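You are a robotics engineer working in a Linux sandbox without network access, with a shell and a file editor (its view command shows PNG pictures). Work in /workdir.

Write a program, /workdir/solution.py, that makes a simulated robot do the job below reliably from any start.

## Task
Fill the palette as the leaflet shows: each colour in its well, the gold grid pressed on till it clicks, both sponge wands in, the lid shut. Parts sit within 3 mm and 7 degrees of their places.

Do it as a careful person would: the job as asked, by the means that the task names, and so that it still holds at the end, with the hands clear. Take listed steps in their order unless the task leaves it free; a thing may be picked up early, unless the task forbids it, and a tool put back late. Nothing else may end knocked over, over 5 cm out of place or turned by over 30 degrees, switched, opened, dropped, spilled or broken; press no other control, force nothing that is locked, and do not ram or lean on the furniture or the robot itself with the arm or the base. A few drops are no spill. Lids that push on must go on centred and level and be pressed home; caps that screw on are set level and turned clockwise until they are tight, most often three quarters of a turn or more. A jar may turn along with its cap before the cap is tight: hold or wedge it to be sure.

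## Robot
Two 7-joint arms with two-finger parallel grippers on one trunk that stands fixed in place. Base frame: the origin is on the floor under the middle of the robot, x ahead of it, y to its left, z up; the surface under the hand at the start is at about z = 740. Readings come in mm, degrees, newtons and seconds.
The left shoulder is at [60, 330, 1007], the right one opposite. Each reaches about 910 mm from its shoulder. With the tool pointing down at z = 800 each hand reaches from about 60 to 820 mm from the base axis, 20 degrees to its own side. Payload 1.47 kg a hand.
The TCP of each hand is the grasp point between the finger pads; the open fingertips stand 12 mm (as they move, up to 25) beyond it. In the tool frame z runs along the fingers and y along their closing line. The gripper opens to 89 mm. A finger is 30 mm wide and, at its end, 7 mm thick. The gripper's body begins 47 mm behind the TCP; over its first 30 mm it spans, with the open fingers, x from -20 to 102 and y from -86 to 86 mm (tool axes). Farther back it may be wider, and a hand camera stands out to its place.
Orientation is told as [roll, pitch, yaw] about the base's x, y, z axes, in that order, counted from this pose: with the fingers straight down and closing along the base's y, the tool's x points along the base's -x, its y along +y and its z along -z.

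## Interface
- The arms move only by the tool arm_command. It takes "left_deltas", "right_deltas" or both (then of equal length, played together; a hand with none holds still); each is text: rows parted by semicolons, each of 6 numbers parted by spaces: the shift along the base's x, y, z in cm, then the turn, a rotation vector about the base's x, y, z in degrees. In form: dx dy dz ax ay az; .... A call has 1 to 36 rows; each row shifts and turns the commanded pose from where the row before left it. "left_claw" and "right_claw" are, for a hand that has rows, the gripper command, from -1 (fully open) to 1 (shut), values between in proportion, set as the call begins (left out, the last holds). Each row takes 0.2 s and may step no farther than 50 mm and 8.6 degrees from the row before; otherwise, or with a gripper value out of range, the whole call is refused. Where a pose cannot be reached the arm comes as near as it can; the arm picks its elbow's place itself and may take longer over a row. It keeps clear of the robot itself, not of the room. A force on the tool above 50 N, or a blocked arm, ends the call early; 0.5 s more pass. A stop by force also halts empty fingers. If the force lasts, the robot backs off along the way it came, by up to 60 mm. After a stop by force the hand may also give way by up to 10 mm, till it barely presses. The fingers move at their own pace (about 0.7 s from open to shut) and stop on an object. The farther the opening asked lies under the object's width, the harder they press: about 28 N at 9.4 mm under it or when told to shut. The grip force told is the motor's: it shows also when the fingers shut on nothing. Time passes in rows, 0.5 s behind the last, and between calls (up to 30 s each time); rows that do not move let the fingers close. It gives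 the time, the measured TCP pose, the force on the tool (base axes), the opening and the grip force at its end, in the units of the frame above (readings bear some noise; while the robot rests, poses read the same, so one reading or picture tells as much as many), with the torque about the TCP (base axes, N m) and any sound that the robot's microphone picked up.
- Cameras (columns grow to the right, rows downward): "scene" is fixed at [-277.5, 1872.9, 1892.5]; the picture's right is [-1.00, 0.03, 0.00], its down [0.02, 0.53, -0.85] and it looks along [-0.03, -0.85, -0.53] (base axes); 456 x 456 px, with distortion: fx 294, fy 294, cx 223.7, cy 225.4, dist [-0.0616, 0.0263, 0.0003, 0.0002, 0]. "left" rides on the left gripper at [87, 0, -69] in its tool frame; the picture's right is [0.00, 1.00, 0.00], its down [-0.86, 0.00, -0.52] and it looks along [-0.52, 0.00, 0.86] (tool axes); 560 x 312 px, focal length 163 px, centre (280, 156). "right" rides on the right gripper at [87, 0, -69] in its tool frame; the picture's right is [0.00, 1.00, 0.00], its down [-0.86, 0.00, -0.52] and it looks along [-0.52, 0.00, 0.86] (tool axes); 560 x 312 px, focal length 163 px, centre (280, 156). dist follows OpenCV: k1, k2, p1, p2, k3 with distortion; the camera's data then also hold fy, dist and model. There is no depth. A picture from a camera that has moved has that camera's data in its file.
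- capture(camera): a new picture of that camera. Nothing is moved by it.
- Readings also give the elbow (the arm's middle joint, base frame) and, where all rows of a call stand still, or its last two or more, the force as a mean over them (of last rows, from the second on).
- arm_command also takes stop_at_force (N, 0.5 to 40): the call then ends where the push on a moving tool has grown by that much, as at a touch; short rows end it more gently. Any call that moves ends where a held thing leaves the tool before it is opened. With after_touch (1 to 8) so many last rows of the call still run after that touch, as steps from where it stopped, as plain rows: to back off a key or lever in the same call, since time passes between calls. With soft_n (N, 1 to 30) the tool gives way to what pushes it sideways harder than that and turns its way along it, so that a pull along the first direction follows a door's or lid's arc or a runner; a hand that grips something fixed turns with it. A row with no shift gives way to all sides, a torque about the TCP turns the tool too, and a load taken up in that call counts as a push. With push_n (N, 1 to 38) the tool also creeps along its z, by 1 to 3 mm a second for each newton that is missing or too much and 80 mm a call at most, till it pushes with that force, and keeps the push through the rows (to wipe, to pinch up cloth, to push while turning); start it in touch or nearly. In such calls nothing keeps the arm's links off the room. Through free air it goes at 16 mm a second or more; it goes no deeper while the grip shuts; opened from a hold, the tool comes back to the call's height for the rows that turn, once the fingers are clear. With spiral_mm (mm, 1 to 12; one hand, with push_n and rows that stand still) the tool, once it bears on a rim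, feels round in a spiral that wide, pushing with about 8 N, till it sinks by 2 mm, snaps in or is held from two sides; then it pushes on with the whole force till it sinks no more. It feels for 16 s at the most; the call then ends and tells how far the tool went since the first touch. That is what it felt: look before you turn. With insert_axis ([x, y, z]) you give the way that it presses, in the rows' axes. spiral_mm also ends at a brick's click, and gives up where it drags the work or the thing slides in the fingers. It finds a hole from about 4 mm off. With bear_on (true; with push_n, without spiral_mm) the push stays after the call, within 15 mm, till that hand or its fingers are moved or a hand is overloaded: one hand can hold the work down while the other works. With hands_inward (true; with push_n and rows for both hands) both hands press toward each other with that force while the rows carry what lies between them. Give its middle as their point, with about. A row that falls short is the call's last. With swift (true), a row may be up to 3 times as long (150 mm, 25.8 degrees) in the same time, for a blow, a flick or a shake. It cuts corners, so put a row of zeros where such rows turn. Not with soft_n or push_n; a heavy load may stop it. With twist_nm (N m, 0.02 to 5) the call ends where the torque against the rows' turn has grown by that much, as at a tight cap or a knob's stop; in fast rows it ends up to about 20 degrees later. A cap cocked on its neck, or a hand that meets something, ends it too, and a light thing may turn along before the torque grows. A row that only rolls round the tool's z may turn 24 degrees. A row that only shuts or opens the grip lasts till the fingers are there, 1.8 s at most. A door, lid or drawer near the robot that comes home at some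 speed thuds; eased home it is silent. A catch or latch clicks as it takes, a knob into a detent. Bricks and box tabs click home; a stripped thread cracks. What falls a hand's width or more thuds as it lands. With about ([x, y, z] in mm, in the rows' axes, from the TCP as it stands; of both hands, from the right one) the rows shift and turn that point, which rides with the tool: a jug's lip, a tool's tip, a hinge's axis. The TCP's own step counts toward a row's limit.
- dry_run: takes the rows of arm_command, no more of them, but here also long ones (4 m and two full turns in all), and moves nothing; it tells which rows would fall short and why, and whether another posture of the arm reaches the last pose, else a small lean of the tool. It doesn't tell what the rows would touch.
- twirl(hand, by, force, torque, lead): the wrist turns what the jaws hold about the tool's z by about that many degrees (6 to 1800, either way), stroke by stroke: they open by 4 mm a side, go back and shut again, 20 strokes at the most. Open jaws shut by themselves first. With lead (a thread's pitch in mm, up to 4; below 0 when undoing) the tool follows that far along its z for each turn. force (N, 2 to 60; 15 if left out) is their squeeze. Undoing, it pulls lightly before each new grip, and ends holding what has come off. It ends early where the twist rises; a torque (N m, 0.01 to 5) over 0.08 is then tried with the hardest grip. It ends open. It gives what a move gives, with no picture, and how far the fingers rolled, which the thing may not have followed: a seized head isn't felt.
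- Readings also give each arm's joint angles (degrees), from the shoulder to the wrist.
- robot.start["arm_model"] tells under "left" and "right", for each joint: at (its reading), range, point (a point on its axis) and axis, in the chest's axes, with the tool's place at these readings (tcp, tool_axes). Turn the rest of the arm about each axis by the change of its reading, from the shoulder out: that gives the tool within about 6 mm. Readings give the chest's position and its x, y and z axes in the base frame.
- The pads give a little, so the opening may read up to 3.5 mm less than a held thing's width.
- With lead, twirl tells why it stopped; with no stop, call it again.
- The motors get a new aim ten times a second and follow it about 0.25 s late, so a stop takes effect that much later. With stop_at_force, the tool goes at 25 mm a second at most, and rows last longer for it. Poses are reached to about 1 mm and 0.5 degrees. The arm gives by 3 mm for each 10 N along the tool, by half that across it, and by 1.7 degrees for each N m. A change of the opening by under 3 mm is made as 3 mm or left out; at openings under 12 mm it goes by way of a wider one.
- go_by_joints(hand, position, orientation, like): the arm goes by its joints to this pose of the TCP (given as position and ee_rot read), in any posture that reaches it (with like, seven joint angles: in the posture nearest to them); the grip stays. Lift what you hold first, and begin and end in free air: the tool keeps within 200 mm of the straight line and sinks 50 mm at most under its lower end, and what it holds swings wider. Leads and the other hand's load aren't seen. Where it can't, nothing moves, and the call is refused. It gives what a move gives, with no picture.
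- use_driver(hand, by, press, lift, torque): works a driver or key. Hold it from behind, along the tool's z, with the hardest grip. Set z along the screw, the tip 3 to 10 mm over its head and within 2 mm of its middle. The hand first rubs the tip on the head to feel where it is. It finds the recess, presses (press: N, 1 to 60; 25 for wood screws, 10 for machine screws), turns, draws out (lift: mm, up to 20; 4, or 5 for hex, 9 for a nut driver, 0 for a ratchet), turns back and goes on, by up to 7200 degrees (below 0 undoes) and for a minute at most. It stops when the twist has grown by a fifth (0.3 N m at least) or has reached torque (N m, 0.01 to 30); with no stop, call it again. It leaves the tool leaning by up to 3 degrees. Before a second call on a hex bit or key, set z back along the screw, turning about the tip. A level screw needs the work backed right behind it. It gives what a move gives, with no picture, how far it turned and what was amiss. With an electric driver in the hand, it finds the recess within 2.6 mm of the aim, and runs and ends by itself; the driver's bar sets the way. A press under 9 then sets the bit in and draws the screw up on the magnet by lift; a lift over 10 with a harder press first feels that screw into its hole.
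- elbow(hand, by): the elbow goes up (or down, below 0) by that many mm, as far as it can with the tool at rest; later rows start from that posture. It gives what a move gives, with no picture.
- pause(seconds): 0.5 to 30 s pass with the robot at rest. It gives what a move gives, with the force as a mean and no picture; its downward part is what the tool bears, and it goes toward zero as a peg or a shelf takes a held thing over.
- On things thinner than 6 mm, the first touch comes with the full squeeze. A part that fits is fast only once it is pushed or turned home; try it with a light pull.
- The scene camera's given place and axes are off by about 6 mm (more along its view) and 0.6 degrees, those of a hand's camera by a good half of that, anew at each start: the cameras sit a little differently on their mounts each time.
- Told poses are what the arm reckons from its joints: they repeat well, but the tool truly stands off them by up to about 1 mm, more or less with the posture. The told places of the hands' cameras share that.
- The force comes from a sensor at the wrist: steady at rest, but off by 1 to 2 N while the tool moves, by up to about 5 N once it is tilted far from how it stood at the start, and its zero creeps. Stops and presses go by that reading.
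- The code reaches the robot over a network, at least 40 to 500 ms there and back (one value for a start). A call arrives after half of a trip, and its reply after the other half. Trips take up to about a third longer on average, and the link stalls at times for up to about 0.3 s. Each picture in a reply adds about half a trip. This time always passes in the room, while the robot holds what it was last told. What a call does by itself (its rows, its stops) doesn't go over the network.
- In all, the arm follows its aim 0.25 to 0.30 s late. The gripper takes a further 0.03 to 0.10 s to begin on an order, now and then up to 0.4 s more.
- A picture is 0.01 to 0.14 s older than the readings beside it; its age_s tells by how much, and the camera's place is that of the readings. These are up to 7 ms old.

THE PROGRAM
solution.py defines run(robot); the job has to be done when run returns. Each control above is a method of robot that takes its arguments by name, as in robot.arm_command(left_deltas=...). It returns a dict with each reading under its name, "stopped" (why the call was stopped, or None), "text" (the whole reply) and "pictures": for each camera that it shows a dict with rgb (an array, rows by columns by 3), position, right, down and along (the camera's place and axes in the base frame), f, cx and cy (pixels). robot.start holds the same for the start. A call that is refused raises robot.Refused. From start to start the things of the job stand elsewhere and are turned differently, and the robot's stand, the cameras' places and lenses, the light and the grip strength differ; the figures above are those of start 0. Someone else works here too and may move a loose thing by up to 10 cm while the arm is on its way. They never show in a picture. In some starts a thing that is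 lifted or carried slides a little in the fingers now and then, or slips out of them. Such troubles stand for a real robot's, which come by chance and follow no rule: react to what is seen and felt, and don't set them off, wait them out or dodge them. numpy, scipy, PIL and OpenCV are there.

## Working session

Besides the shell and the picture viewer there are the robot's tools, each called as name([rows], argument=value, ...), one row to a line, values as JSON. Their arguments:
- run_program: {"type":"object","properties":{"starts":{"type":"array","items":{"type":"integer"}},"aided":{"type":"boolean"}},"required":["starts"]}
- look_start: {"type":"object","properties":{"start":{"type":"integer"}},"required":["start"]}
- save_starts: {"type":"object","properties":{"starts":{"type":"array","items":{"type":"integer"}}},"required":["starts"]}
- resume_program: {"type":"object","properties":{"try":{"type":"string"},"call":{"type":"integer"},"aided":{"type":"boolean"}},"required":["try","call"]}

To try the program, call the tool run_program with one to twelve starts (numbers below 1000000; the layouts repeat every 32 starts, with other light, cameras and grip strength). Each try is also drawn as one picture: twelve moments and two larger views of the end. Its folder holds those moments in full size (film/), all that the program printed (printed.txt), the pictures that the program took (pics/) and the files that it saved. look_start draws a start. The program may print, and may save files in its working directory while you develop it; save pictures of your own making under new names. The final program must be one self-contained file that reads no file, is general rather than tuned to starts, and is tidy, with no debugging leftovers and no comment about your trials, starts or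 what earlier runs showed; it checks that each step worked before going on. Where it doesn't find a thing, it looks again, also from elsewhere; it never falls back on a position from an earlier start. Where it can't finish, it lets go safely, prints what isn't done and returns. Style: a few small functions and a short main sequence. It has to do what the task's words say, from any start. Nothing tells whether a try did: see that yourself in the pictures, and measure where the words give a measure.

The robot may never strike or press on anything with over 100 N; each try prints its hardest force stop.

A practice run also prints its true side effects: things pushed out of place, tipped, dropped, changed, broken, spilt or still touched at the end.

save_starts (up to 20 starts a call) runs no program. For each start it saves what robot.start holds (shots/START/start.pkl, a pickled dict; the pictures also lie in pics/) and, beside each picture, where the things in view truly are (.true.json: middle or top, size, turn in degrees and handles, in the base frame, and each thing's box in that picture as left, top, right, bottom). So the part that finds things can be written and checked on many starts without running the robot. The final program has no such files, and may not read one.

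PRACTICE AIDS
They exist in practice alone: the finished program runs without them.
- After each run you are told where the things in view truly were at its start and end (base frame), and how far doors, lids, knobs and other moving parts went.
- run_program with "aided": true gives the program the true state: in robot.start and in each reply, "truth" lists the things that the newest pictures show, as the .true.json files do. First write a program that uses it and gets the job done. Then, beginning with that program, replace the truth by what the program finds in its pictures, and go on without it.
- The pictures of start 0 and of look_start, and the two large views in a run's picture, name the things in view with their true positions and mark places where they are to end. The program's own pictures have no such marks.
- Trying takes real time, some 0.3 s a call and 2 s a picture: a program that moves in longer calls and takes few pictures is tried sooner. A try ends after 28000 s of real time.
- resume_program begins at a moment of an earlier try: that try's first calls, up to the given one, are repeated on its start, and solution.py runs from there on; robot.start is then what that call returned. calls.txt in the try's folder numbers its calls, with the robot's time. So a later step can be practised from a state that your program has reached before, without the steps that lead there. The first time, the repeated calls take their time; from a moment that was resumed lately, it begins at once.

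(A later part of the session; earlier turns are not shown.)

```bash
cd /workdir; cat src/p1*.py src/p3*.py
```

```text
"""Fills an eye shadow palette: nine colour pans, the gold grid, two sponge wands, then the lid.

Lengths are in mm and angles in degrees. A pose of a hand is (x, y, z, yaw, lean about x,
lean about y); a place of a thing is (x, y, z of its top, yaw), and its lean if it has one.
The case's axes start on its top in the middle well, with x toward the hinge.
"""
import itertools
from contextlib import suppress
from functools import partial
from typing import NamedTuple

import cv2
import numpy as np
from scipy.ndimage import gaussian_filter1d
from scipy.optimize import least_squares
from scipy.spatial.transform import Rotation

DOWN = np.diag([-1.0, 1.0, -1.0])
SHOULDERS = {"left": np.array([60.0, 330.0, 1007.0]), "right": np.array([60.0, -330.0, 1007.0])}
TABLE = 740.0
CASE_TOP = TABLE + 12
PAN_HEIGHT = 8.0
PITCH = 38.0
OPEN = 89.0
HINGE = np.array([65.5, 0.0, 10.0])
LID_LENGTH = 165.0
LID_OPEN, LID_UPRIGHT = 112.0, 81.0


class Trouble(Exception):
    """A step went wrong and may be tried anew; the message says what."""


class Stuck(Exception):
    """The job can't be finished; the message says why."""


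# ---- Geometry and cameras ----

def turn(*vector):
    return Rotation.from_rotvec(vector, degrees=True).as_matrix()


def dot(first, second):
    return (first * second).sum(-1, keepdims=True)


def unit(vectors):
    return vectors / np.linalg.norm(vectors, axis=-1, keepdims=True)


def wrap(angle, period=360.0):
    return (angle + period / 2) % period - period / 2


def at(place, x=0.0, y=0.0, z=0.0):
    """The point that lies at x, y, z in the axes of a place."""
    return place[:3] + turn(0, 0, place[3]) @ (x, y, z)


def make_pose(point, yaw, lean=(0.0, 0.0)):
    return np.array([*point[:3], yaw, *lean[:2]], float)


def axes_of(pose):
    """The tool's axes at one pose or at many."""
    angles = np.reshape(pose, (-1, 6))[:, [4, 5, 3]]
    lean, yaw = (Rotation.from_rotvec(angles * part, degrees=True) for part in ((1, 1, 0), (0, 0, 1)))
    return ((lean * yaw).as_matrix() @ DOWN).reshape(*np.shape(pose)[:-1], 3, 3)


def tip_of(opening):
    """How far the fingertips stand beyond the TCP."""
    return np.interp(opening, (0, 8, 28, 36, 45, 60, 89), (24.7, 25.2, 25.4, 24.8, 24.0, 21.4, 12.9))


def hand_blocks(opening):
    """The hand as blocks (x from, to, y from, to, z from, to) in the tool's axes."""
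    half, tip = opening / 2, tip_of(opening)
    finger = [(-15, 15, half, half + width, tip - back, tip - front)
              for width, front, back in ((8, 0, 12), (12, 12, 38), (19, 38, 54), (32, 54, 62), (46, 62, 105))]
    mirrored = [(a, b, -d, -c, e, f) for a, b, c, d, e, f in finger]
    body = [(-25, 25, -53, 53, -85, -47), (-37, 37, -53, 53, -135, -85), (-55, -35, -17, 17, -120, -80),
            (20, 108, -17, 17, -100, -64), (-41, 41, -24, 24, -290, -135), (-24, 24, -41, 41, -290, -135)]
    return np.array(finger + mirrored + body, float)


class View:
    """A picture of a hand's camera, with the geometry to measure in it."""

    def __init__(self, picture, tcp, tool, opening, mount=np.zeros(6)):
        self.rgb = np.asarray(picture["rgb"], np.float32)
        self.told = np.array(picture["position"], float)
        self.told_axes = np.array([picture["right"], picture["down"], picture["along"]], float).T
        self.focal, self.middle = picture["f"], np.array([picture["cx"], picture["cy"]]) - 0.5
        self.tcp, self.tool, self.opening = tcp, tool, opening
        self.set_mount(mount)
        self.free = self.beside_hand()
        self.tone = np.log((self.rgb + 8) / (self.bench_colour() + 8))

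    def set_mount(self, mount):
        """Corrects the camera's told place by a shift and a turn in its own axes."""
        self.eye = self.told + self.told_axes @ mount[:3]
        self.axes = self.told_axes @ turn(*mount[3:])

    def project(self, points):
        local = (points - self.eye) @ self.axes
        return self.middle + self.focal * local[..., :2] / np.maximum(local[..., 2:], 1e-3)

    def lift(self, pixels, height):
        """Where the rays through pixels meet a level plane."""
        flat = (np.asarray(pixels, float) - self.middle) / self.focal
        rays = np.concatenate([flat, np.ones_like(flat[..., :1])], -1) @ self.axes.T
        return self.eye + rays * (height - self.eye[2]) / np.minimum(rays[..., 2:], -1e-3)

    def beside_hand(self):
        """1 in the pixels that the hand does not hide, else 0."""
        free = np.ones(self.rgb.shape[:2], np.uint8)
        for block in hand_blocks(self.opening)[:11]:
            corners = np.array(list(itertools.product(*block.reshape(3, 2))))
            pixels = self.project(self.tcp + corners @ self.tool.T)
            cv2.fillConvexPoly(free, cv2.convexHull(pixels.round().astype(np.int32)), 0)
        return free

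    def rays(self):
        """For each pixel, the way from the camera to the bench."""
        return self.lift(np.stack(np.indices(self.free.shape)[::-1], -1), TABLE) - self.eye

    def blank(self, boxes):
        """Takes the pixels that show any of the boxes out of sight."""
        rays = self.rays()
        for middle, axes, half in boxes:
            faces = (middle - self.eye) @ axes + np.outer((-1, 1), half + 4)
            crossings = faces[:, None, None] / (rays @ axes + 1e-9)
            enter, leave = crossings.min(0).max(-1), crossings.max(0).min(-1)
            self.free[np.maximum(enter, 0) < np.minimum(leave, 1)] = 0

    def bench_colour(self):
        """The colour of the bare bench: the commonest tint among the lighter pixels that show it."""
        near = (self.free > 0) & (np.linalg.norm(self.rays(), axis=-1) < 2.2 * (self.eye[2] - TABLE) + 60)
        colours = self.rgb[::3, ::3][near[::3, ::3]]
        colours = colours[colours.sum(1) > 0.6 * np.percentile(colours.sum(1), 80)]
        logs = np.log(colours + 8)
        tints = logs - logs.mean(1, keepdims=True)
        apart = np.linalg.norm(tints - np.median(tints, 0), axis=1)
        return np.median(colours[apart <= np.median(apart)], 0)

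    def sample(self, points, marks=None):
        """The tones (log colour against the bench's) or other marks at a mesh of points, and which are in sight."""
        pixels = self.project(points).astype(np.float32)
        values = cv2.remap(self.tone if marks is None else np.float32(marks), pixels, None, cv2.INTER_LINEAR)
        seen = cv2.remap(self.free, pixels, None, cv2.INTER_NEAREST) > 0
        return values, seen & ((points - self.eye) @ self.axes[:, 2] > 5)


def mesh(place, half_x, half_y, step):
    """Level points round a place, x along the rows' count and y along the columns'."""
    x, y = np.meshgrid(np.arange(-half_x, half_x + step / 2, step), np.arange(-half_y, half_y + step / 2, step),
                       indexing="ij")
    return place[:3] + np.stack([x, y, 0 * x], -1) @ turn(0, 0, place[3]).T
# ---- Moving the arms ----

def posture(side, poses):
    """With the elbow up: the arm's stretch, the slack left in its last joint, and how far its wrist bends down."""
    tool = axes_of(poses)
    fingers = tool[..., 2]
    wrist = poses[..., :3] - 247 * fingers - SHOULDERS[side]
    forearm = wrist
    for _ in range(3):
        offset = unit(forearm - fingers * dot(forearm, fingers))
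        offset = offset * np.sign(dot(offset, wrist))
        line = wrist - 76 * offset
        span = np.linalg.norm(line, axis=-1, keepdims=True)
        bend = np.arccos(np.clip((span ** 2 + 351 ** 2 - 298 ** 2) / (702 * span), -1, 1)) + 0.22
        up = unit(np.array([0, 0, 1]) - line * line[..., 2:] / span ** 2)
        forearm = np.cos(bend) * line / span - np.sin(bend) * up
    roll = np.degrees(np.arctan2(dot(np.cross(tool[..., 0], offset), fingers), dot(tool[..., 0], offset)))[..., 0]
    guess = poses[..., 3] - middle_yaw(side, poses)
    crook = np.degrees(np.arcsin(-dot(fingers, np.sin(bend) * line / span + np.cos(bend) * up)))[..., 0]
    return span[..., 0], 180 - np.abs(guess + wrap(roll - guess)), crook


def within_reach(side, poses, least_slack=8.0):
    span, slack, crook = posture(side, poses)
    return (span < 642) & (span > 190) & (slack > least_slack) & (crook > -15)


def middle_yaw(side, points):
    """The yaw at which the last joint is in the middle of its range."""
    away = points[..., :2] - SHOULDERS[side][:2]
    return np.degrees(np.arctan2(away[..., 1], away[..., 0])) + (180 if side == "left" else -180)


def for_arm(side, pose):
    """The same pose, its yaw counted so that the last joint is inside its range."""
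    middle = middle_yaw(side, pose)
    return make_pose(pose, middle + wrap(pose[3] - middle), pose[4:])


def between(start, goal, stride=40.0):
    """Poses from behind the start to the goal, each a short row from the last."""
    change = goal - start
    count = max(np.linalg.norm(change[:3]) / stride, (abs(change[3]) + np.linalg.norm(change[4:])) / 8, 1)
    return np.linspace(start, goal, int(np.ceil(count)) + 1)[1:]


def along(poses, stride=40.0):
    return np.concatenate([between(a, b, stride) for a, b in zip(poses, poses[1:])])


def block(place, x, y, z, axes=None):
    """A box as (middle, axes, half sizes), from its spans in the axes of a place."""
    axes = turn(0, 0, place[3]) @ (np.eye(3) if axes is None else axes)
    spans = np.array([x, y, z], float)
    return place[:3] + axes @ spans.mean(1), axes, np.ptp(spans, axis=1) / 2


def gaps(poses, parts, boxes):
    """The least gap at each pose between the hand's blocks and the boxes, by separating axes."""
    poses = np.atleast_2d(poses)
    middles, frames, halves = (np.array(column) for column in zip(*boxes))
    tool = axes_of(poses)
    ours, theirs = np.broadcast_arrays(tool.swapaxes(1, 2)[:, None], frames.swapaxes(1, 2)[None])
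    crossed = unit(np.cross(ours[:, :, :, None], theirs[:, :, None]).reshape(*ours.shape[:2], 9, 3) + 1e-9)
    lines = np.concatenate([ours, theirs, crossed], 2)
    in_tool = lines @ tool[:, None]
    spans = parts.reshape(-1, 3, 2)
    apart = in_tool @ spans.mean(2).T + lines @ (poses[:, None, :3] - middles)[..., None]
    widths = np.abs(in_tool) @ np.ptp(spans, axis=2).T / 2 + np.abs(lines @ frames) @ halves[..., None]
    return (np.abs(apart) - widths).max(2).min((1, 2))


class Arm:
    """The joints of an arm, to foresee where its elbow goes."""

    def __init__(self, start, side):
        model, chest = start["arm_model"][side], np.array(start["chest axes"]).T
        self.zero, self.ranges = np.array(model["at"]), np.array(model["range"])
        self.points = np.array([*model["point"], model["tcp"]]) @ chest.T + start["chest position"]
        self.lines = unit(np.array(model["axis"]) @ chest.T)
        self.tool = chest @ np.array(model["tool_axes"]).T
        self.elbow_bound = -np.inf

    def forward(self, joints):
        """A point and the direction of each joint's axis, the TCP as the last point, and the tool's axes."""
        points, lines, tool = self.points.copy(), self.lines.copy(), self.tool
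        swings = Rotation.from_rotvec(self.lines * (joints - self.zero)[:, None], degrees=True).as_matrix()
        for index in reversed(range(7)):
            points[index:] = points[index] + (points[index:] - points[index]) @ swings[index].T
            lines[index:], tool = lines[index:] @ swings[index].T, swings[index] @ tool
        return points, lines, tool

    def solve(self, joints, pose, third=None):
        """The joints at a pose nearby, reached with the least motion or with a given angle of the third."""
        goal = axes_of(pose)
        for _ in range(3 if third is None else 14):
            points, lines, tool = self.forward(joints)
            rates = np.vstack([np.cross(lines, points[7] - points[:7]).T, lines.T])
            miss = np.r_[pose[:3] - points[7], Rotation.from_matrix(goal @ tool.T).as_rotvec()]
            if third is not None:
                rates = np.vstack([rates, np.eye(7)[2]])
                miss = np.r_[miss, np.clip(np.radians(third - joints[2]), -0.2, 0.2)]
            joints = joints + np.degrees(np.clip(np.linalg.lstsq(rates, miss, rcond=None)[0], -0.5, 0.5))
        return joints

    def good_for(self, joints, poses):
        """Through how many of the poses the joints stay in their ranges and the elbow up and off the wall."""
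        for count, pose in enumerate(poses):
            joints = self.solve(joints, pose)
            inside = np.all((joints > self.ranges[:, 0] + 3) & (joints < self.ranges[:, 1] - 3))
            if not inside or abs(joints[2]) > 50 or self.forward(joints)[0][3, 1] < self.elbow_bound:
                return count
        return len(poses)


class Hand:
    """One arm with its gripper and camera."""

    def __init__(self, robot, side):
        self.robot, self.side, self.reply = robot, side, robot.start
        self.arm = Arm(robot.start, side)
        self.mount = np.zeros(6)
        self.load = None
        self.sounds = ""
        self.aim = self.pose()

    def read(self, name):
        return np.array(self.reply[f"{self.side}_{name}"], float)

    def opening(self):
        return float(self.read("grip_width"))

    def tool(self):
        return Rotation.from_euler("xyz", self.read("ee_rot"), degrees=True).as_matrix() @ DOWN

    def pose(self):
        """The measured pose, its yaw counted on through whole turns as the last joint tells."""
        point, tool = self.read("position"), self.tool()
        sideways = np.cross((0, 0, -1), tool[:, 2])
        lean = unit(sideways + 1e-12) * np.degrees(np.arcsin(np.linalg.norm(sideways)))
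        level = turn(*-lean) @ tool
        guess = middle_yaw(self.side, point) + (1 if self.side == "left" else -1) * self.read("joint angles")[6]
        return make_pose(point, guess + wrap(np.degrees(np.arctan2(-level[0, 1], level[1, 1])) - guess), lean)

    def holds(self):
        """Whether the fingers have a load, and it keeps them apart."""
        return self.load is not None and self.opening() > self.load[0].least_width

    def blocks(self, opening=None):
        return hand_blocks(self.opening() if opening is None else opening)

    def room(self, poses, boxes, opening=None):
        """The least gap at each pose between the boxes and the hand with its load, opened as now or as given."""
        room = gaps(poses, np.vstack([self.blocks(), self.blocks(opening)]), boxes)
        if self.load is None:
            return room
        part, grip = self.load
        twist, blocks = part.load(grip)
        return np.minimum(room, gaps(np.add(poses, (0, 0, 0, twist, 0, 0)), blocks, boxes))

    def rows(self, poses):
        poses = np.array([self.aim, *poses])
        axes = axes_of(poses)
        turns = Rotation.from_matrix(axes[1:] @ axes[:-1].swapaxes(1, 2)).as_rotvec(degrees=True)
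        rows = np.hstack([np.diff(poses[:, :3], axis=0) / 10, turns])
        return {f"{self.side}_deltas": "; ".join(" ".join(f"{value:.4f}" for value in row) for row in rows)}

    def play(self, poses, opening=None, **options):
        """One call of the arm. Tells whether it was stopped."""
        if opening is not None:
            options[f"{self.side}_claw"] = float(np.clip(1 - opening / 44.5, -1, 1))
        try:
            self.reply = self.robot.arm_command(**self.rows(poses), **options)
        except self.robot.Refused as refusal:
            raise Trouble(f"a move of the {self.side} hand was refused: {refusal}") from refusal
        self.sounds += str(self.reply.get("heard", ""))
        miss = self.pose() - poses[-1]
        arrived = not self.reply["stopped"] and np.abs(miss).max() < 2.5
        self.aim = poses[-1] + 0.25 * miss if arrived else self.pose()
        return bool(self.reply["stopped"])

    def follow(self, goals, opening=None, stride=40.0):
        """Goes through the goals in straight lines, and on again where the arm fell short."""
        poses = list(along([self.aim, *goals], stride))
        setbacks = 0
        while poses:
            part, poses = poses[:34], poses[34:]
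            if self.play([*part, part[-1]], opening):
                raise Trouble(f"the {self.side} hand was {self.reply['stopped'].split(';')[0]}")
            if self.load and not self.holds():
                raise Trouble(f"the {self.load[0].name} has slipped out")
            if np.abs(self.aim - part[-1]).max() > 2.5:
                setbacks += 1
                if setbacks > 3:
                    raise Trouble(f"the {self.side} hand fell short of a pose")
                nearest = np.argmin([np.linalg.norm(pose - self.aim) for pose in part])
                poses = [*between(self.aim, part[nearest], stride), *part[nearest + 1:], *poses]

    def settle(self, goal):
        """Goes to a pose nearby as exactly as the arm can."""
        self.follow([goal], stride=12.0)
        for _ in range(2):
            miss = goal - self.pose()
            if np.abs(miss[:4]).max() > 0.45:
                self.play([self.aim + miss] * 2)

    def touch(self, goal, force=3.0):
        """Creeps down toward the goal. Tells whether something was touched first; the hand then rests on it."""
        stride = max(1.5, np.linalg.norm((goal - self.aim)[:3]) / 35)
        touched = self.play(between(self.aim, goal, stride), stop_at_force=force)
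        if touched:
            self.play([self.aim - (0, 0, 1.2, 0, 0, 0)])
        return touched

    def draw_back(self, distance):
        """Backs off along the fingers."""
        self.follow([self.aim - (*distance * self.tool()[:, 2], 0, 0, 0)], stride=12.0)

    def grip(self, opening):
        self.play([self.aim] * 3, opening)
        return self.opening()

    def good_for(self, poses):
        return self.arm.good_for(self.read("joint angles"), poses)

    def swivel(self, poses):
        """Swings the elbow, with the tool at rest in free air, to suit the poses that come next."""
        now = self.read("joint angles")
        postures = [self.arm.solve(now, self.aim, third) for third in (0, -12, 12, -25, 25, -40, 40)]
        joints = max(postures, key=lambda joints: self.arm.good_for(joints, [self.aim, *poses]))
        try:
            self.reply = self.robot.go_by_joints(hand=self.side, position=self.read("position").tolist(),
                                                 orientation=self.read("ee_rot").tolist(), like=joints.tolist())
        except self.robot.Refused:
            return
        self.aim = self.pose()

    def prepare(self, goals):
        """Swings the elbow beforehand if it would come to an end on the way through the goals."""
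        poses = along([self.aim, *goals], 15.0)
        if self.good_for(poses) < len(poses):
            self.swivel(poses)

    def view_of(self, reply):
        return View(reply["pictures"][self.side], self.read("position"), self.tool(), self.opening(), self.mount)

    def look(self):
        return self.view_of(self.robot.capture(camera=self.side))
```

```bash
cd /workdir; cat src/p4*.py src/p5*.py
```

```text
# ---- The parts ----

HOVER, CLEARANCE = 34.0, 15.0
FLAT, ASKEW, FACE_DOWN, UPRIGHT = "flat", "askew", "face down", "upright"


class Grip(NamedTuple):
    """A way to hold a part: where it sits in the tool's axes, the tool's yaw against the part's,
    the tool's lean about its closing line (tilt) and across it (roll), and how awkward all this is."""
    anchor: np.ndarray
    twist: float
    tilt: float = 0.0
    roll: float = 0.0
    cost: float = 0.0

    def pose(self, side, place, rise=0.0):
        """The hand's pose at the part's place, or drawn back from there till it is so much higher."""
        upright = turn(0, 0, place[3] + self.twist)
        lean = upright @ (self.roll, self.tilt, 0) + np.r_[place[4:], 0, 0, 0][:3]
        pose = make_pose(place, place[3] + self.twist, lean)
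        pose[:3] += upright @ (rise * np.tan(np.radians(self.tilt)), 0, rise) - axes_of(pose) @ self.anchor
        return for_arm(side, pose)


def at_fingertips(width, depth, tilt=0.0, aside=4.0):
    """Where a point sits in the tool's axes when the fingertips' lowest edge is at a depth under it."""
    return np.array([-15 * np.sign(tilt), 0, tip_of(width)]) + turn(0, -tilt, 0) @ (aside * np.sign(tilt), 0, -depth)


class Part:
    """A loose part. Its place is None while it is held or lost.

    Its home is given in the case's axes, and so is the lowest level to which the fingertips may bring it there.
    Each kind tells its spans and symmetry; the tool's yaws to take it and to seat it (twists, seat_twists);
    the fingers' openings (approach, squeeze, width, release); its height when laid out (found_at);
    how far over its home it may be let go (seat_play), and how far off that it may seem to sit (leeway).
    """
    centred_axes = [1]

    def __init__(self, name, home, lowest=-2.0):
        self.name, self.home, self.lowest = name, home, lowest
        self.place, self.lie, self.seated = None, FLAT, False
        self.lost_at, self.searches = None, 0
        self.least_width = (self.squeeze + self.width) / 2

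    def lose(self, near):
        self.place, self.seated, self.lost_at, self.searches = None, False, near[:3], 0

    def found(self, place, lie=FLAT):
        """Takes note of a place whose height was measured. Tells whether there is one."""
        if place is not None:
            bench_height = TABLE - self.spans[2][0]
            level = place[2] < bench_height + 2.5 and np.linalg.norm(place[4:]) < 2
            self.place = np.array([*place[:2], bench_height, place[3]]) if level else place
            self.lie = ASKEW if lie == FLAT and not level else lie
        return place is not None

    def goal(self, case, back=0.0):
        x, y, z, yaw = self.home
        return np.array([*at(case, x - back, y, z), case[3] + yaw])

    def is_near(self, place, other, distance, angle):
        turned = abs(wrap(place[3] - other[3], self.symmetry))
        return np.linalg.norm(place[:2] - other[:2]) < distance and turned < angle

    def at_home(self, case):
        goal = self.goal(case)
        return self.is_near(self.place, goal, self.leeway, 7) and abs(self.place[2] - goal[2]) < 4.5

    def fills(self, opening):
        """Whether fingers that were told to squeeze have the part between them."""
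        return self.least_width < opening < self.width + 2.5

    def load(self, grip):
        """The held part as a block in the tool's axes, once these are turned by the yaw given with it."""
        corners = np.array(list(itertools.product(*self.spans))) @ turn(0, grip.tilt, 0) @ DOWN
        corners += turn(0, 0, self.twists[0]) @ grip.anchor
        return self.twists[0], np.stack([corners.min(0), corners.max(0)], 1).reshape(1, 6)

    def seen_held(self, view, anchor):
        """Where a view shows the held part in the tool's axes. None if it has slid far."""
        return anchor


class Pan(Part):
    symmetry, twists, seat_twists = 90, (0, 90, 180, 270), (0,)
    squeeze, width, release = 20.0, 28.0, 32.0
    found_at, seat_play, leeway = TABLE + PAN_HEIGHT, 3.0, 4.0
    STEEP = 60

    def __init__(self, colour, well):
        super().__init__(f"{colour} pan", (*well, 4, 0))
        self.colour = colour

    @property
    def spans(self):
        return (-14, 14), (-14, 14), (-28 if self.lie == UPRIGHT else -PAN_HEIGHT, 0)

    @property
    def approach(self):
        return 38.0 if self.lie == ASKEW else 44.0

    def grips(self):
        if self.lie == UPRIGHT:
            return [Grip(at_fingertips(self.width, 12.0), twist, cost=twist / 6) for twist in (0, 180)]
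        steep = [Grip(at_fingertips(self.width, 6.8, self.STEEP, 5.0), twist, self.STEEP) for twist in self.twists]
        plain = [Grip(at_fingertips(self.width, 6.0 if tilt else 5.8, tilt), twist + skew, tilt,
                      cost=abs(tilt) + 2 * abs(skew))
                 for tilt in (0, 15, -15, 25, -25, 35, -35, 45) for skew in (0, 12, -12) for twist in self.twists]
        return plain + steep * (self.lie == FACE_DOWN)

    def seen_in(self, view, case, height):
        return list(find_pans(view, case, [self.colour], height).values())

    def seen_held(self, view, anchor):
        shift = colour_ends(view, view.tcp + view.tool @ (anchor + (13, 0, 0)), view.tool[:, 0], 8)
        return None if shift is None or abs(shift) > 2.8 else anchor + (shift - np.clip(shift / 2, -0.6, 0.6), 0, 0)

    def search(self, views, near, allowed):
        marks = [likeness(view.tone, self.colour) for view in views]
        return self.found(sweep(views, marks, near, allowed, oblong_pattern(13.5, 13.5), 23, range(0, 90, 6), 0.25))

    def search_upset(self, views, near, allowed, tall):
        """Looks for the pan's grey back, and then for its colour on an upright face."""
        marks = [greyness(view.tone) for view in views]
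        if self.found(sweep(views, marks, near, allowed, oblong_pattern(14, 14), 23, range(0, 90, 6), 0.1), FACE_DOWN):
            return True
        for view in views:
            view.blank(tall)
        marks = [likeness(view.tone, self.colour) for view in views]
        return self.found(find_upright(views, marks, near, allowed), UPRIGHT)


class Grid(Part):
    """Held by a crossing of its bars, with a finger in each of two openings that meet there."""
    spans, symmetry, twists, seat_twists = ((-61, 61), (-61, 61), (-8, 0)), 90, (45, 135, 225, 315), (45, 135, 225, 315)
    approach, squeeze, width, release = 46.7, 32.0, 40.7, 46.7
    found_at, seat_play, leeway = TABLE + 8, 2.0, 4.5
    centred_axes = [0, 1]

    def grips(self):
        crossing = at_fingertips(self.width, 5.3)
        return [Grip(crossing + (0, side, 0), twist) for side in (-26.9, 26.9) for twist in self.twists]

    def seen_in(self, view, case, height):
        place = find_grid([view], case, height)
        return [] if place is None else [place]

    def search(self, views, near, allowed):
        marks = [likeness(view.tone, "gold") for view in views]
        place = sweep(views, marks, near, allowed, grid_pattern, 110, range(0, 90, 3), 0.2, 4)
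        return place is not None and self.found(fit_edges(views, place, GRID_EDGES, GOLDNESS, level=False))


class Wand(Part):
    spans, symmetry, twists, seat_twists = ((-44, 44), (-4, 4), (-4.5, 4)), 180, (0, 180), (0, 180)
    squeeze, width, release = 0.0, 5.8, 10.0
    found_at, seat_play, leeway = TABLE + 15, 12.0, 3.5

    @property
    def approach(self):
        return 16.0 if self.lie == ASKEW else 28.0

    def grips(self):
        leans = [(0, roll) for roll in (0, 12, -12, 24, -24, 34, -34)] + [(tilt, 0) for tilt in (20, -20, 35, -35)]
        return [Grip(at_fingertips(self.width, depth + 3 * bool(tilt), tilt), twist, tilt, roll,
                     cost=abs(tilt) + abs(roll) + cost)
                for tilt, roll in leans for depth, cost in ((3.8, 0), (2.2, 8)) for twist in self.twists]

    def seen_in(self, view, case, height):
        return find_wands(view, case, height)

    def seen_held(self, view, anchor):
        shift = colour_ends(view, view.tcp + view.tool @ (anchor + (27.4, 0, -2.5)), view.tool[:, 0], 1.5)
        return None if shift is None or abs(shift) > 6 else anchor + (shift - np.clip(shift / 2, -0.8, 0.8), 0, 0)

    def search(self, views, near, allowed):
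        marks = [likeness(view.tone, "handle") for view in views]
        return self.found(sweep(views, marks, near, allowed, oblong_pattern(27.4, 3), 33, range(0, 180, 4), 0.2))
# ---- The bench ----

FLOOR = [block(np.array([500, 0, TABLE, 0]), (-600, 600), (-900, 900), (-40, 0))]


class Bench:
    """What is known of the things on the bench, and the ways between them."""

    def __init__(self, hands, case):
        self.hands, self.case = hands, case
        self.active, self.wanted = None, None
        self.lid = LID_OPEN
        self.leaflet = np.array([*at(case, 208, 0, -12), case[3]])
        self.pans = [Pan(colour, well) for colour, well in zip(COLOURS, WELLS)]
        self.grid = Grid("gold grid", (-0.6, 0, 9, 0))
        self.wands = [Wand("inner wand", (-70, 0, 2.5, 90), 8.3), Wand("outer wand", (-84.3, 0, 2.5, 90), 3.0)]
        self.parts = [*self.pans, self.grid, *self.wands]
        self.rest = []
        self.shunned = []
        hands["right"].arm.elbow_bound = case[1] - 270

    def tall_things(self, lid=None):
        """The lid, the leaflet, the row of bottles and the wall, as boxes."""
        hinge = np.array([*at(self.case, *HINGE), self.case[3]])
        return [block(hinge, (-LID_LENGTH - 3, 4), (-64, 64), (-2, 5), turn(0, self.lid if lid is None else lid, 0)),
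                block(self.leaflet, (-6, 100), (-330, 330), (0, 320), turn(0, 27, 0)),
                block(self.case, (-215, 115), (345, 560), (-12, 82)),
                block(self.case, (-400, 500), (-500, -415), (-12, 900))]

    def rest_boxes(self):
        return [block(wand, (-44, 44), (-18, 18), (-15, 3)) for wand in self.rest]

    def low_things(self, but=None):
        """The case in its nest, the wands' rest and the parts, as boxes."""
        spans = [((-109, 84), (-85, 85), (-12, -6)), ((-104, 72), (-70, 70), (-12, 0)), ((-95, -61), (-61, 61), (0, 8))]
        on_rest = isinstance(but, Wand) and but.place is not None and but.place[2] > TABLE + 12
        return ([block(self.case, *span) for span in spans] + ([] if on_rest else self.rest_boxes())
                + [block(part.place, *part.spans) for part in self.parts if part is not but and part.place is not None])

    def heard(self, sound):
        return any(sound in hand.sounds for hand in self.hands.values())

    def all_things(self):
        return FLOOR + self.tall_things() + self.low_things()

    def pose(self, x, y, height, yaw, lean=(0.0, 0.0)):
        """A pose given in the case's axes, at a height over the bench."""
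        return make_pose([*at(self.case, x, y)[:2], TABLE + height], self.case[3] + yaw, lean)

    def detours(self, start, goal):
        """Ways from a pose to another, the shortest first: straight, round the case, over the lid."""
        spots = [start[:3], goal[:3]] + [at(self.case, x, y) for x in (-130, -40, 120) for y in (-190, 0, 190)]
        ways = [[goal]]
        for height in (max(start[2], goal[2]), TABLE + 140, TABLE + 235):
            ends = [make_pose([*pose[:2], max(height, pose[2])], pose[3], pose[4:]) for pose in (start, goal)]
            ways.append([*ends, goal])
            for spot in spots:
                first, last = (make_pose([*spot[:2], height], pose[3], pose[4:]) for pose in (start, goal))
                ways += [[ends[0], *middle, ends[1], goal] for middle in ([first], [last], [first, last])]
        for side in (-170, 170):
            first, last = (pose + (0, self.case[1] + side - pose[1], 0, 0, 0, 0) for pose in (start, goal))
            ways += [[first, goal], [last, goal], [first, last, goal]]
        return sorted(ways, key=lambda way: sum(np.linalg.norm(step[:3]) + abs(step[3]) + 10 * step.any()
                                                for step in np.diff([start, *way], axis=0)))

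    def way(self, hand, goal, opening=None):
        """The rows of a way to a pose that keeps clear of things and within the arm's reach, or None."""
        boxes, ends = self.all_things(), np.array([hand.aim, goal])
        room, slack = hand.room(ends, boxes, opening) - 1.5, min(8.0, posture(hand.side, hand.aim)[1] - 2)
        ways = self.detours(hand.aim, goal) if gaps(goal, hand.blocks(opening), self.tall_things())[0] > 0 else []
        for margin, stride in ((12.0, 30.0 if hand.load else 45.0), (2.5, 15.0)):
            for way in ways:
                poses = along([hand.aim, *way], 15)
                needed = np.min(room + 0.2 * np.linalg.norm(poses[:, None, :3] - ends[:, :3], axis=-1), 1)
                if (within_reach(hand.side, poses[1:], slack).all()
                        and np.all(hand.room(poses, boxes, opening) > np.minimum(needed, margin))):
                    return along([hand.aim, *way], stride)
        return None

    def fly(self, hand, goal, opening=None):
        """Takes a hand to a pose, and minds its elbow on the way."""
        poses = self.way(hand, for_arm(hand.side, goal), opening)
        if poses is None:
            raise Trouble(f"no clear way for the {hand.side} hand")
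        while len(poses):
            if hand.good_for(poses) < len(poses) and hand.room(hand.aim, self.all_things())[0] > 18:
                hand.swivel(poses)
            count = max(hand.good_for(poses), 3)
            hand.follow(poses[:count], opening, 48.0)
            poses = poses[count:]

    def park(self, hand):
        spot = np.array([340, 480 if hand.side == "left" else self.case[1] - 260, TABLE + 280])
        self.fly(hand, make_pose(spot, middle_yaw(hand.side, spot) + (-100 if hand.side == "left" else 100)))

    def travel(self, hand, goal, opening=None):
        """Takes a hand to a pose, with the other one out of its way."""
        if hand is not self.active:
            self.park(self.hands["left" if hand.side == "right" else "right"])
            self.active = hand
        self.fly(hand, goal, opening)

    def sightings(self, part, view, height):
        """The places in a view that may be this part's, being no other part's."""
        taken = [other.place for other in self.parts if other is not part and other.place is not None
                 and type(other) is type(part)]
        return [place for place in part.seen_in(view, self.case, height)
                if all(np.linalg.norm(place[:2] - other[:2]) > 9 for other in taken)]

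    def locate(self, part, views):
        """Takes a part to lie flat where the most views show it so. Tells whether any does."""
        seen = [(view.eye, place) for view in views for place in self.sightings(part, view, part.found_at)]
        groups = [[ray for ray in seen if np.linalg.norm(ray[1][:2] - place[:2]) < 22] for _, place in seen]
        if groups:
            _, part.place = min(max(groups, key=len), key=lambda ray: np.linalg.norm(ray[1][:3] - ray[0]))
            part.lie = FLAT
        return bool(groups)

    def stops_round(self, point):
        """Poses from which the working hand's camera sees a point from four sides."""
        hand, stops = self.active, []
        for yaw in middle_yaw(hand.side, point) + np.array([-135, -45, 45, 135]):
            poses = np.array([make_pose(at(np.array([*point[:2], TABLE + height, yaw]), ahead), yaw)
                              for height in (100, 150, 200, 250) for ahead in (0, -60, 60)])
            good = within_reach(hand.side, poses) & (hand.room(poses, self.all_things(), OPEN) > 12)
            stops += [(hand.side, pose) for pose in poses[good][:1]]
        return stops

    def pale_things(self):
        """What may be taken for a pan's back: the cream pan, the wands' rest and the bench in the grid's openings."""
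        cream, grid = self.pans[0].place, self.grid.place
        return ([(cream, 22)] * (cream is not None) + [(np.mean(self.rest or [0 * self.case], 0), 14)]
                + [(at(grid, *well), 9) for well in WELLS if grid is not None])

    def vacant(self, lookalikes, points):
        """Which points are on the bench, before the leaflet and off the lookalikes (places, each with a radius)."""
        apart = [np.linalg.norm(points[..., :2] - place[:2], axis=-1) > radius for place, radius in lookalikes]
        return np.all([on_bench(self.case, points), in_local(self.leaflet, points)[..., 0] < -13, *apart], 0)

    def note_pans(self, view):
        """Takes note of loose pans that a view shows somewhere new."""
        loose = {pan.colour: pan for pan in self.pans if not pan.seated and pan.place is not None and pan.lie == FLAT}
        for colour, place in find_pans(view, self.case, list(loose)).items():
            if all(np.linalg.norm(place[:2] - pan.place[:2]) > 12 for pan in loose.values()):
                loose[colour].place = place

    def remeasure(self, views):
        """Follows the case, which has some play in its nest: by its own edges, or by the grid on it."""
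        rise, edges, quality = (8, GRID_EDGES, GOLDNESS) if self.grid.seated else (0, CASE_EDGES, DARKNESS)
        place = fit_edges(views, self.case + (0, 0, rise, 0), edges, quality) if views else None
        if place is not None:
            self.case = place - (0, 0, rise, 0)

    def workable(self, hand, part, place, grips, tall, low):
        """The grips with which a hand can work at a place, the best first, each with its cost there.

        The hand has to keep off tall things. Its fingers may meet low ones as they creep down, at a high cost.
        """
        poses = np.array([[grip.pose(hand.side, place, rise) for grip in grips] for rise in (0, CLEARANCE, HOVER)])
        blocks = hand_blocks(part.approach)
        span, slack, crook = posture(hand.side, poses)
        clear = np.min([gaps(row, blocks, boxes) for row, boxes in zip(poses, (tall, tall + low, tall + low))], 0)
        room = np.minimum(clear, gaps(poses[0], blocks, tall + low))
        possible = within_reach(hand.side, poses).all(0) & (clear > 2.5) & (gaps(poses[0], blocks, FLOOR) > 0.2)
        crossing = poses[0, :, 1] * (-1 if hand.side == "left" else 1)
        costs = (np.interp(room, (-20, 2.4, 2.5, 10), (600, 160, 22, 0)) + 0.5 * np.maximum(25 - slack.min(0), 0)
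                 + np.maximum(span.max(0) - 625, 0) + 5 * np.maximum(15 - crook.min(0), 0)
                 + 0.4 * np.maximum(crossing - 150, 0))
        for side, pose in self.shunned:
            costs += 80 * (side == hand.side) * (np.abs(poses[2] - pose).max(1) < 20)
        options = [(cost + grip.cost, grip) for cost, grip, good in zip(costs, grips, possible) if good]
        return sorted(options, key=lambda option: option[0])

    def sequels(self, hand, part, place, grip):
        """How a part taken with a grip can be set down where it is wanted, as (cost, grip, place).

        That is in its home; or, for a pan that lies face down, on its edge on the same spot.
        """
        if part.lie == FACE_DOWN:
            grips = [grip._replace(tilt=grip.tilt - 90)] * (grip.tilt == Pan.STEEP)
            goal, low = np.array([*place[:2], TABLE + 14, place[3]]), self.low_things(part)
        else:
            grips = [Grip(grip.anchor, twist) for twist in part.seat_twists if not grip.tilt]
            goal, low = part.goal(self.case), []
        options = self.workable(hand, part, goal, grips, self.tall_things(LID_OPEN), low) if grips else []
        yaw = grip.pose(hand.side, place)[3]
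        return [(cost + abs(put.pose(hand.side, goal)[3] - yaw) / 12, put, goal) for cost, put in options if cost < 160]

    def hidden(self, part):
        """Whether a part lies so close behind the open lid that no good grip gets at it."""
        x, y, _ = in_local(self.case, part.place)
        if x < HINGE[0] or abs(y) > 110:
            return False
        things = self.tall_things(LID_OPEN), self.low_things(part)
        return not any(cost < 32 for hand in self.hands.values()
                       for cost, _ in self.workable(hand, part, part.place, part.grips(), *things))

    def caged(self, part):
        """Whether a part lies in or under the loose grid."""
        if part is self.grid or self.grid.seated or self.grid.place is None:
            return False
        x, y, z = in_local(self.grid.place, part.place)
        return max(abs(x), abs(y)) < 55 and z < 4.5

    def picks(self, part, place):
        """Ways to take a part from a place, the best first, as (hand, grip, sequel's grip, sequel's place)."""
        options, things = [], (self.tall_things(), self.low_things(part))
        for hand in self.hands.values():
            for cost, grip in self.workable(hand, part, place, part.grips(), *things):
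                aside = (90 + abs(grip.tilt) / 2, None, None)
                more, *sequel = min(self.sequels(hand, part, place, grip), key=lambda way: way[0], default=aside)
                options.append((cost + more + 12 * (hand is not self.active), hand, grip, *sequel))
        return [option[1:] for option in sorted(options, key=lambda option: option[0])]

    def free_spot(self, hand, part, grip):
        """A clear place on the bench where a hand can lay a part and a plain grip take it again, and the grip there."""
        long, wide = np.array(part.spans)[:2, 1] + (36 if part.lie in (FACE_DOWN, UPRIGHT) else 18)
        spots = [np.array([*at(self.case, x, y)[:2], TABLE - part.spans[2][0], self.case[3]])
                 for x in np.arange(long - 250, 65, 24) for y in range(-312, 289, 24)]
        tall, low = self.tall_things(), self.low_things(part) + self.rest_boxes()
        space = np.array([[-long, long, -wide, wide, -50, 0]])
        room = gaps([make_pose([*spot[:2], TABLE + 2], spot[3]) for spot in spots], space, tall + low)
        middle = (hand.aim[:3] + at(self.case, -200)) / 2
        grips = [Grip(grip.anchor, twist, grip.tilt) for twist in part.twists]
        for spot in sorted(itertools.compress(spots, room > 0), key=lambda spot: np.linalg.norm(spot[:3] - middle)):
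            options = self.workable(hand, part, spot + (0, 0, 4, 0), grips, tall + low, [])
            if options and any(put and not pick.cost for _, pick, put, _ in self.picks(part, spot)[:1]):
                options.sort(key=lambda pair: pair[0] + abs(pair[1].pose(hand.side, spot)[3] - hand.aim[3]) / 12)
                for _, put in options:
                    if self.way(hand, put.pose(hand.side, spot, HOVER)) is not None:
                        return put, spot
        raise Trouble(f"no free spot for the {part.name}")
```

```bash
cd /workdir; cat src/p6*.py
```

```text
# ---- The steps of the job ----

OVER_CASE = ("right", (25, 0, 90, 0))
LEFT_STOPS = (-110, 190, 200, 20), (20, 170, 220, 180), (-90, 180, 150, 100), (-20, 170, 120, 10)
RIGHT_STOPS = ((-90, -20, 210, -260), (40, -100, 220, -180), (-110, -60, 170, -100), (-20, -190, 200, -20),
               (-130, 0, 110, -10, (0, 15)), (0, 0, 90, 0))
STOPS = [("left", stop) for stop in LEFT_STOPS] + [("right", stop) for stop in RIGHT_STOPS]


def find_case(robot, hands):
    views = [hand.view_of(robot.start) for hand in hands.values()]
    right = hands["right"]
    for change in ((0, 70, 0, -30, 0, 0), (80, 0, 0, 30, 0, 0), (-120, 0, 0, 20, 0, 0), (0, 0, -40, -50, 0, 0)):
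        case = spot_case(views)
        if case is not None:
            return case
        right.follow([right.aim + change])
        views.append(right.look())
    raise Stuck("the palette is not to be found")


def tour(bench, stops):
    """The views from those stops (a side, and a pose or its terms in the case's axes) that the hands can get to."""
    views = []
    for side, stop in stops:
        try:
            bench.travel(bench.hands[side], bench.pose(*stop) if isinstance(stop, tuple) else stop, OPEN)
            views.append(bench.hands[side].look())
        except Trouble as trouble:
            print(trouble)
    return views


def survey(bench):
    """Looks the bench over from all sides, calibrates the cameras and finds the things."""
    views = []
    for side, hand in bench.hands.items():
        own = tour(bench, [stop for stop in STOPS if stop[0] == side])
        hand.mount = calibrate(own, [find_pans(view, bench.case) for view in own])
        views += own
    case = spot_case(views)
    case = None if case is None else fit_edges(views[-6:], case, CASE_EDGES, DARKNESS)
    if case is None:
        raise Trouble("the palette can't be measured")
    bench.case, bench.leaflet = case, find_leaflet(views, case)
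    for part in bench.parts:
        bench.locate(part, views)
    bench.rest = [wand.place for wand in bench.wands if wand.place is not None]
    return True


def look_for(bench, part):
    """Looks for a part from all round where it was lost, then from all over the bench, each time a little elsewhere."""
    near = bench.case if part.lost_at is None else part.lost_at
    near = at(np.array([*near[:3], 100 * part.searches]), 90 * (part.searches > 0))
    part.searches += 1
    views = tour(bench, bench.stops_round(near))
    twins = [(wand.place, 9) for wand in bench.wands if part in bench.wands and wand.place is not None]
    if views and part.search(views, near, partial(bench.vacant, twins)):
        return
    if bench.locate(part, tour(bench, STOPS)):
        return
    allowed = partial(bench.vacant, bench.pale_things())
    if not (views and part in bench.pans and part.search_upset(views, near, allowed, bench.tall_things())):
        raise Trouble(f"the {part.name} is not to be found")


def sight(bench, hand, part, distance, angle):
    """Where the hand's camera shows a part, if that is within a distance and an angle of its place. Else None."""
    view, place = hand.look(), part.place
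    bench.note_pans(view)
    for seen in bench.sightings(part, view, place[2]):
        if part.is_near(seen, place, distance, angle):
            return np.array([*seen[:3], place[3] + wrap(seen[3] - place[3], part.symmetry)])
    return None


def reach_down(hand, part, grip, place):
    """Lowers the open fingers round a part. Where it lies on the bench, they feel that and take their depth from it."""
    low = grip.pose(hand.side, place)
    spare = gaps(low, hand_blocks(part.approach), FLOOR)[0]
    low[2] -= 2 * (part.lie == ASKEW)
    grounded = spare < 4 and part.lie != ASKEW
    hand.follow([grip.pose(hand.side, place, CLEARANCE)], stride=12.0)
    if hand.touch(low - (0, 0, grounded * (spare + 5), 0, 0, 0), 4.0):
        above = hand.pose()[2] - low[2]
        if above > (3 if part.lie == FLAT else 7):
            raise Trouble(f"the fingers can't get down to the {part.name}")
        low[2] += above + (spare if grounded and above < 3 - spare else 0.7)
    hand.settle(low)


def take(bench, part):
    """Picks a part up. Gives the hand, and the grip and the place to go on with (None if it has to be laid aside)."""
    for hand, grip, put, goal in bench.picks(part, part.place):
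        hover = grip.pose(hand.side, part.place, HOVER)
        if bench.way(hand, hover, part.approach) is not None:
            break
    else:
        raise Trouble(f"there is no way to grip the {part.name}")
    bench.shunned.append((hand.side, hover))
    bench.travel(hand, hover, part.approach)
    place = sight(bench, hand, part, 7.0, 10.0) if part.lie == FLAT else part.place
    if place is None and part.lost_at is None:
        raise Trouble(f"the {part.name} is not where it was")
    if place is None:
        place, part.lie = part.place, ASKEW
    reach_down(hand, part, grip, place)
    if not part.fills(hand.grip(part.squeeze)):
        raise Trouble(f"the fingers missed the {part.name}")
    anchor = (place[:3] - hand.read("position")) @ hand.tool()
    anchor[part.centred_axes] = grip.anchor[part.centred_axes]
    hand.load, part.place, part.lost_at = (part, grip._replace(anchor=anchor)), None, None
    hand.follow([grip.pose(hand.side, place, HOVER)], stride=12.0)
    bench.shunned.pop()
    return hand, put and put._replace(anchor=anchor), goal


def release(hand, grip, place):
    """Lets the held part go at a place and draws the hand back."""
    part, hand.load = hand.load[0], None
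    part.place, part.lie = place, FLAT if part.lie == ASKEW else part.lie
    hand.grip(part.release)
    hand.follow([hand.aim + grip.pose(hand.side, place, HOVER) - grip.pose(hand.side, place)], stride=12.0)


def set_down(bench, hand, grip, spot):
    bench.fly(hand, grip.pose(hand.side, spot, HOVER))
    hand.touch(grip.pose(hand.side, spot, -5.0))
    release(hand, grip, spot)


def tip_over(bench, hand, pan):
    """Pushes the pan that the hand has just stood on its edge over onto its back."""
    middle = np.array([*pan.place[:2], TABLE + 20 + tip_of(0), hand.aim[3]])
    start, end = (make_pose(at(middle, x), middle[3]) for x in (38, 4))
    bench.fly(hand, start + (0, 0, HOVER, 0, 0, 0), 0.0)
    if not hand.touch(for_arm(hand.side, start)):
        hand.play(between(hand.aim, hand.aim + end - start, 2.0), stop_at_force=4.0)
    hand.draw_back(HOVER)
    pan.lose(pan.place)


def lay_aside(bench, hand):
    """Lays the held part on a clear spot of the bench, from where it can be taken anew."""
    part = hand.load[0]
    set_down(bench, hand, *bench.free_spot(hand, *hand.load))
    if part.lie == UPRIGHT:
        tip_over(bench, hand, part)


def lower_home(bench, hand, part, grip):
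    """Lowers the held part into its home, and feels round for that if the part bears on something first.

    The height at which the grid bears tells whether it is on the hinge or on the tray; it is then set off that.
    """
    back = 0.0
    for step in (1.4, 1.1, 0.8, 0.0):
        goal = part.goal(bench.case, back)
        hand.settle(grip.pose(hand.side, goal, CLEARANCE))
        low = grip.pose(hand.side, goal)
        hand.touch(make_pose([*low[:2], bench.case[2] + part.lowest + tip_of(part.width)], low[3]))
        above = hand.pose()[2] - low[2]
        if part is not bench.grid or above < 4.5:
            break
        back += step if above > 9 else -step
    for feels_left in (3, 2, 1, 0):
        if hand.pose()[2] < low[2] + part.seat_play:
            return
        if feels_left:
            hand.play([hand.aim] * 3, push_n=6.0, spiral_mm=4.0)
    raise Trouble(f"the {part.name} does not go in")


def seat(bench, hand, grip):
    """Carries the held part to its home, lets it go there and checks how it sits."""
    part = hand.load[0]
    bench.fly(hand, grip.pose(hand.side, part.goal(bench.case), HOVER))
    hand.follow([grip.pose(hand.side, part.goal(bench.case), CLEARANCE)], stride=12.0)
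    view = hand.look()
    anchor = part.seen_held(view, grip.anchor)
    if anchor is None or not part.fills(hand.opening()):
        raise Trouble(f"the {part.name} has moved in the fingers")
    if part in bench.pans:
        bench.remeasure([view])
    grip = grip._replace(anchor=anchor)
    lower_home(bench, hand, part, grip)
    release(hand, grip, part.goal(bench.case))
    hand.grip(part.approach)
    if sight(bench, hand, part, part.leeway, 5.0) is None:
        raise Trouble(f"the {part.name} does not sit right")
    part.seated = True


def press(bench, x, y, height, force):
    """Presses shut fingertips on what should stand so high over the case's top. Gives how much higher it does."""
    hand = bench.hands["right"]
    low = bench.pose(x, y, CASE_TOP - TABLE + height + tip_of(0), 0)
    bench.travel(hand, low + (0, 0, HOVER, 0, 0, 0), 0.0)
    hand.follow([low + (0, 0, 10, 0, 0, 0)], stride=12.0)
    hand.touch(low - (0, 0, 4, 0, 0, 0))
    hand.play([hand.aim] * 16, push_n=force)
    excess = hand.pose()[2] - low[2]
    hand.draw_back(HOVER)
    return excess


def lid_pose(bench, angle, behind, depth):
    """The right hand's pose with the lid's edge so deep between its fingers, and its middle so far behind the edge."""
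    lean = turn(0, 0, bench.case[3]) @ (0, -20, 0)
    offset = turn(*lean) @ turn(0, 0, bench.case[3]) @ (behind, 0, tip_of(24) - depth)
    return for_arm("right", make_pose(lid_edge(bench.case, angle) + offset, bench.case[3] - 90, lean))


def astride(bench, angle, push=0, depth=12.0):
    """The pose astride the standing lid: clear of it (push 0), drawing it on (-1) or pushing it back (1)."""
    slant = 12 * np.tan(np.radians(max(angle - 70, 0)))
    return lid_pose(bench, angle, {0: -slant / 2, -1: -10, 1: 10 - slant}[push], depth)


def over_lid(bench):
    """Takes the right hand over the lid's edge and measures how far the lid stands open."""
    hand = bench.hands["right"]
    for _ in range(2):
        bench.travel(hand, astride(bench, bench.lid, 0, -30.0), 24.0)
        angle = lid_angle(hand.look(), bench.case)
        if angle is not None and abs(angle - bench.lid) < 3:
            return hand
        bench.lid = angle or LID_OPEN + LID_UPRIGHT - bench.lid
    raise Trouble("the lid is not where it should be")


def swing_lid(bench, angle):
    """Sets the open lid upright, to get at what lies behind it, or leans it back again."""
    if abs(bench.lid - angle) < 5:
        return
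    hand, push = over_lid(bench), np.sign(angle - bench.lid)
    end = min(angle, LID_OPEN - 1)
    poses = [astride(bench, bench.lid), *(astride(bench, step, push) for step in np.linspace(bench.lid, end, 5)),
             astride(bench, end), astride(bench, end, 0, -30.0)]
    hand.prepare(poses)
    bench.lid = end
    hand.follow(poses, stride=6.0)
    over_lid(bench)


def shut_lid(bench):
    """Draws the lid on till it tips, eases it down on the front finger and lets it click shut."""
    hand = bench.hands["right"]
    if bench.lid and not bench.heard("click"):
        over_lid(bench)
        drawing = [astride(bench, bench.lid), *(astride(bench, step, -1) for step in np.linspace(bench.lid, 75, 5)),
                   lid_pose(bench, 65, 10, 12), lid_pose(bench, 55, 10, 12)]
        depths = {55: 13.4, 45: 13.4, 35: 13.4, 25: 12.4, 15: 10.4, 10: 8.4, 5: 6.4, 2: 4.4, 0: 1.4}
        easing = [lid_pose(bench, angle, 21, depth) for angle, depth in depths.items()]
        hand.prepare(drawing + easing)
        hand.follow(drawing, stride=8.0)
        bench.lid = 0.0
        hand.follow(easing, 45.0, 5.0)
        hand.follow([easing[-1] - (8, 0, 0, 0, 0, 0)], stride=2.0)
        hand.follow([hand.aim + (0, 0, 50, 0, 0, 0)])
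    bench.lid = 0.0
    if not bench.heard("click"):
        press(bench, -80, 0, 11.5, 12.0)
    return bench.heard("click")


def find_again(bench, part):
    """Finds a lost part. One that is in its home stays there; a pan has to feel so too."""
    look_for(bench, part)
    seems_in = part.lie == ASKEW and part.at_home(bench.case)
    if seems_in and (part not in bench.pans or press(bench, *part.home[:3], 5.0) < 2):
        part.place, part.lie, part.seated, part.lost_at = part.goal(bench.case), FLAT, True, None


def move(bench, part, homeward=True):
    """Takes a part to its home if it can go there in one grip, else to where that is easier."""
    hidden = bench.hidden(part)
    swing_lid(bench, LID_UPRIGHT if hidden else LID_OPEN)
    bench.wanted = part
    hand, grip, goal = take(bench, part)
    if hidden or not homeward or grip is None or part.lie in (ASKEW, UPRIGHT):
        lay_aside(bench, hand)
    elif part.lie == FACE_DOWN:
        set_down(bench, hand, grip, goal)
        tip_over(bench, hand, part)
    else:
        seat(bench, hand, grip)
    bench.wanted = None


def advance(bench, part):
    """Does the next thing that brings a part nearer to its home. Tells whether it is there.

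    Whatever part has fallen, or lies close behind the lid, is seen to first.
    """
    loose = [other for other in bench.parts if not other.seated]
    lost = [other for other in loose if other.place is None and (other is part or other.lost_at is not None)]
    if lost:
        find_again(bench, lost[0])
    elif not part.seated:
        known = [other for other in loose if other.place is not None]
        first = [*(other for other in known if other.lie != FLAT), *filter(bench.hidden, known), part][0]
        if bench.caged(first):
            move(bench, bench.grid, homeward=False)
            first.lose(first.place)
        else:
            move(bench, first)
    return part.seated


def check_pans(bench):
    """Measures the case anew, and takes any seated pan for lost that is not seen in its well."""
    for view in tour(bench, [OVER_CASE]):
        bench.remeasure([view])
        for pan in bench.pans:
            goal = pan.goal(bench.case)
            seen = pan.seen_in(view, bench.case, goal[2])
            if pan.seated and not any(pan.is_near(place, goal, pan.leeway, 7) for place in seen):
                pan.lose(goal)


def lay_grid(bench):
    """Goes on with the grid, and makes sure of the pans before each try. Tells whether it lies over them."""
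    grid = bench.grid
    if grid.place is not None and grid.lie == FLAT and not grid.seated:
        check_pans(bench)
    return all(advance(bench, part) for part in (*bench.pans, grid))


def fit_grid(bench):
    """Lays the grid over the pans and presses on its middle bars till it clicks. If it doesn't, takes it off again."""
    persist(bench, lay_grid)
    for x, force in ((-19, 30.0), (19, 34.0), (-19, 38.0)):
        if not bench.heard("snap"):
            press(bench, x, 0, 9.0, force)
    if bench.heard("snap"):
        bench.remeasure(tour(bench, [OVER_CASE]))
        return True
    bench.grid.lose(bench.case)
    look_for(bench, bench.grid)
    move(bench, bench.grid, homeward=False)
    return False


def recover(bench):
    """After a trouble, gets the hand clear and empty. A part that it does not hold has to be looked for."""
    hand, part = bench.active, bench.wanted
    if hand is None:
        return
    if hand.load:
        hand.grip(part.squeeze)
    if part is not None and not hand.holds():
        part.lose(hand.aim if part.place is None else part.place)
        hand.load, bench.wanted = None, None
        hand.grip(max(hand.opening() + 4, part.release))
    hand.draw_back(np.clip(HOVER - hand.room(hand.aim, bench.all_things())[0], 1, HOVER))
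    if hand.load:
        lay_aside(bench, hand)
    bench.wanted = None


def persist(bench, step, *arguments, tries=24):
    """Repeats a step till it tells that it is done. After a trouble it recovers first."""
    troubled = False
    for _ in range(tries):
        try:
            if troubled:
                recover(bench)
            troubled = False
            if step(bench, *arguments):
                return
        except Trouble as trouble:
            print(trouble)
            troubled = True
    raise Stuck("a step failed again and again")


def withdraw(bench):
    """Lets down what is still held, and leaves the right hand high over the palette and the left one aside."""
    hand = bench.active
    if hand.load:
        hand.touch(make_pose([*hand.aim[:2], TABLE], hand.aim[3], hand.aim[4:]))
        hand.grip(hand.load[0].release)
        hand.load = None
        hand.draw_back(HOVER)
    bench.travel(bench.hands["right"], bench.pose(10, 0, 215, 0), OPEN)
    return True


def run(robot):
    hands, bench = {side: Hand(robot, side) for side in SHOULDERS}, None
    try:
        bench = Bench(hands, find_case(robot, hands))
        persist(bench, survey, tries=2)
        for pan in bench.pans:
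            persist(bench, advance, pan)
        persist(bench, fit_grid, tries=4)
        for wand in bench.wands:
            persist(bench, advance, wand)
        persist(bench, shut_lid, tries=5)
    except (Stuck, Trouble) as reason:
        left = [f"the {part.name} is not in" for part in bench.parts if not part.seated] if bench else ["no part is in"]
        print(f"Not done, as {reason}:", ", ".join([*left, "the lid is not shut."]))
    if bench and bench.active:
        with suppress(Stuck):
            persist(bench, withdraw, tries=3)
```

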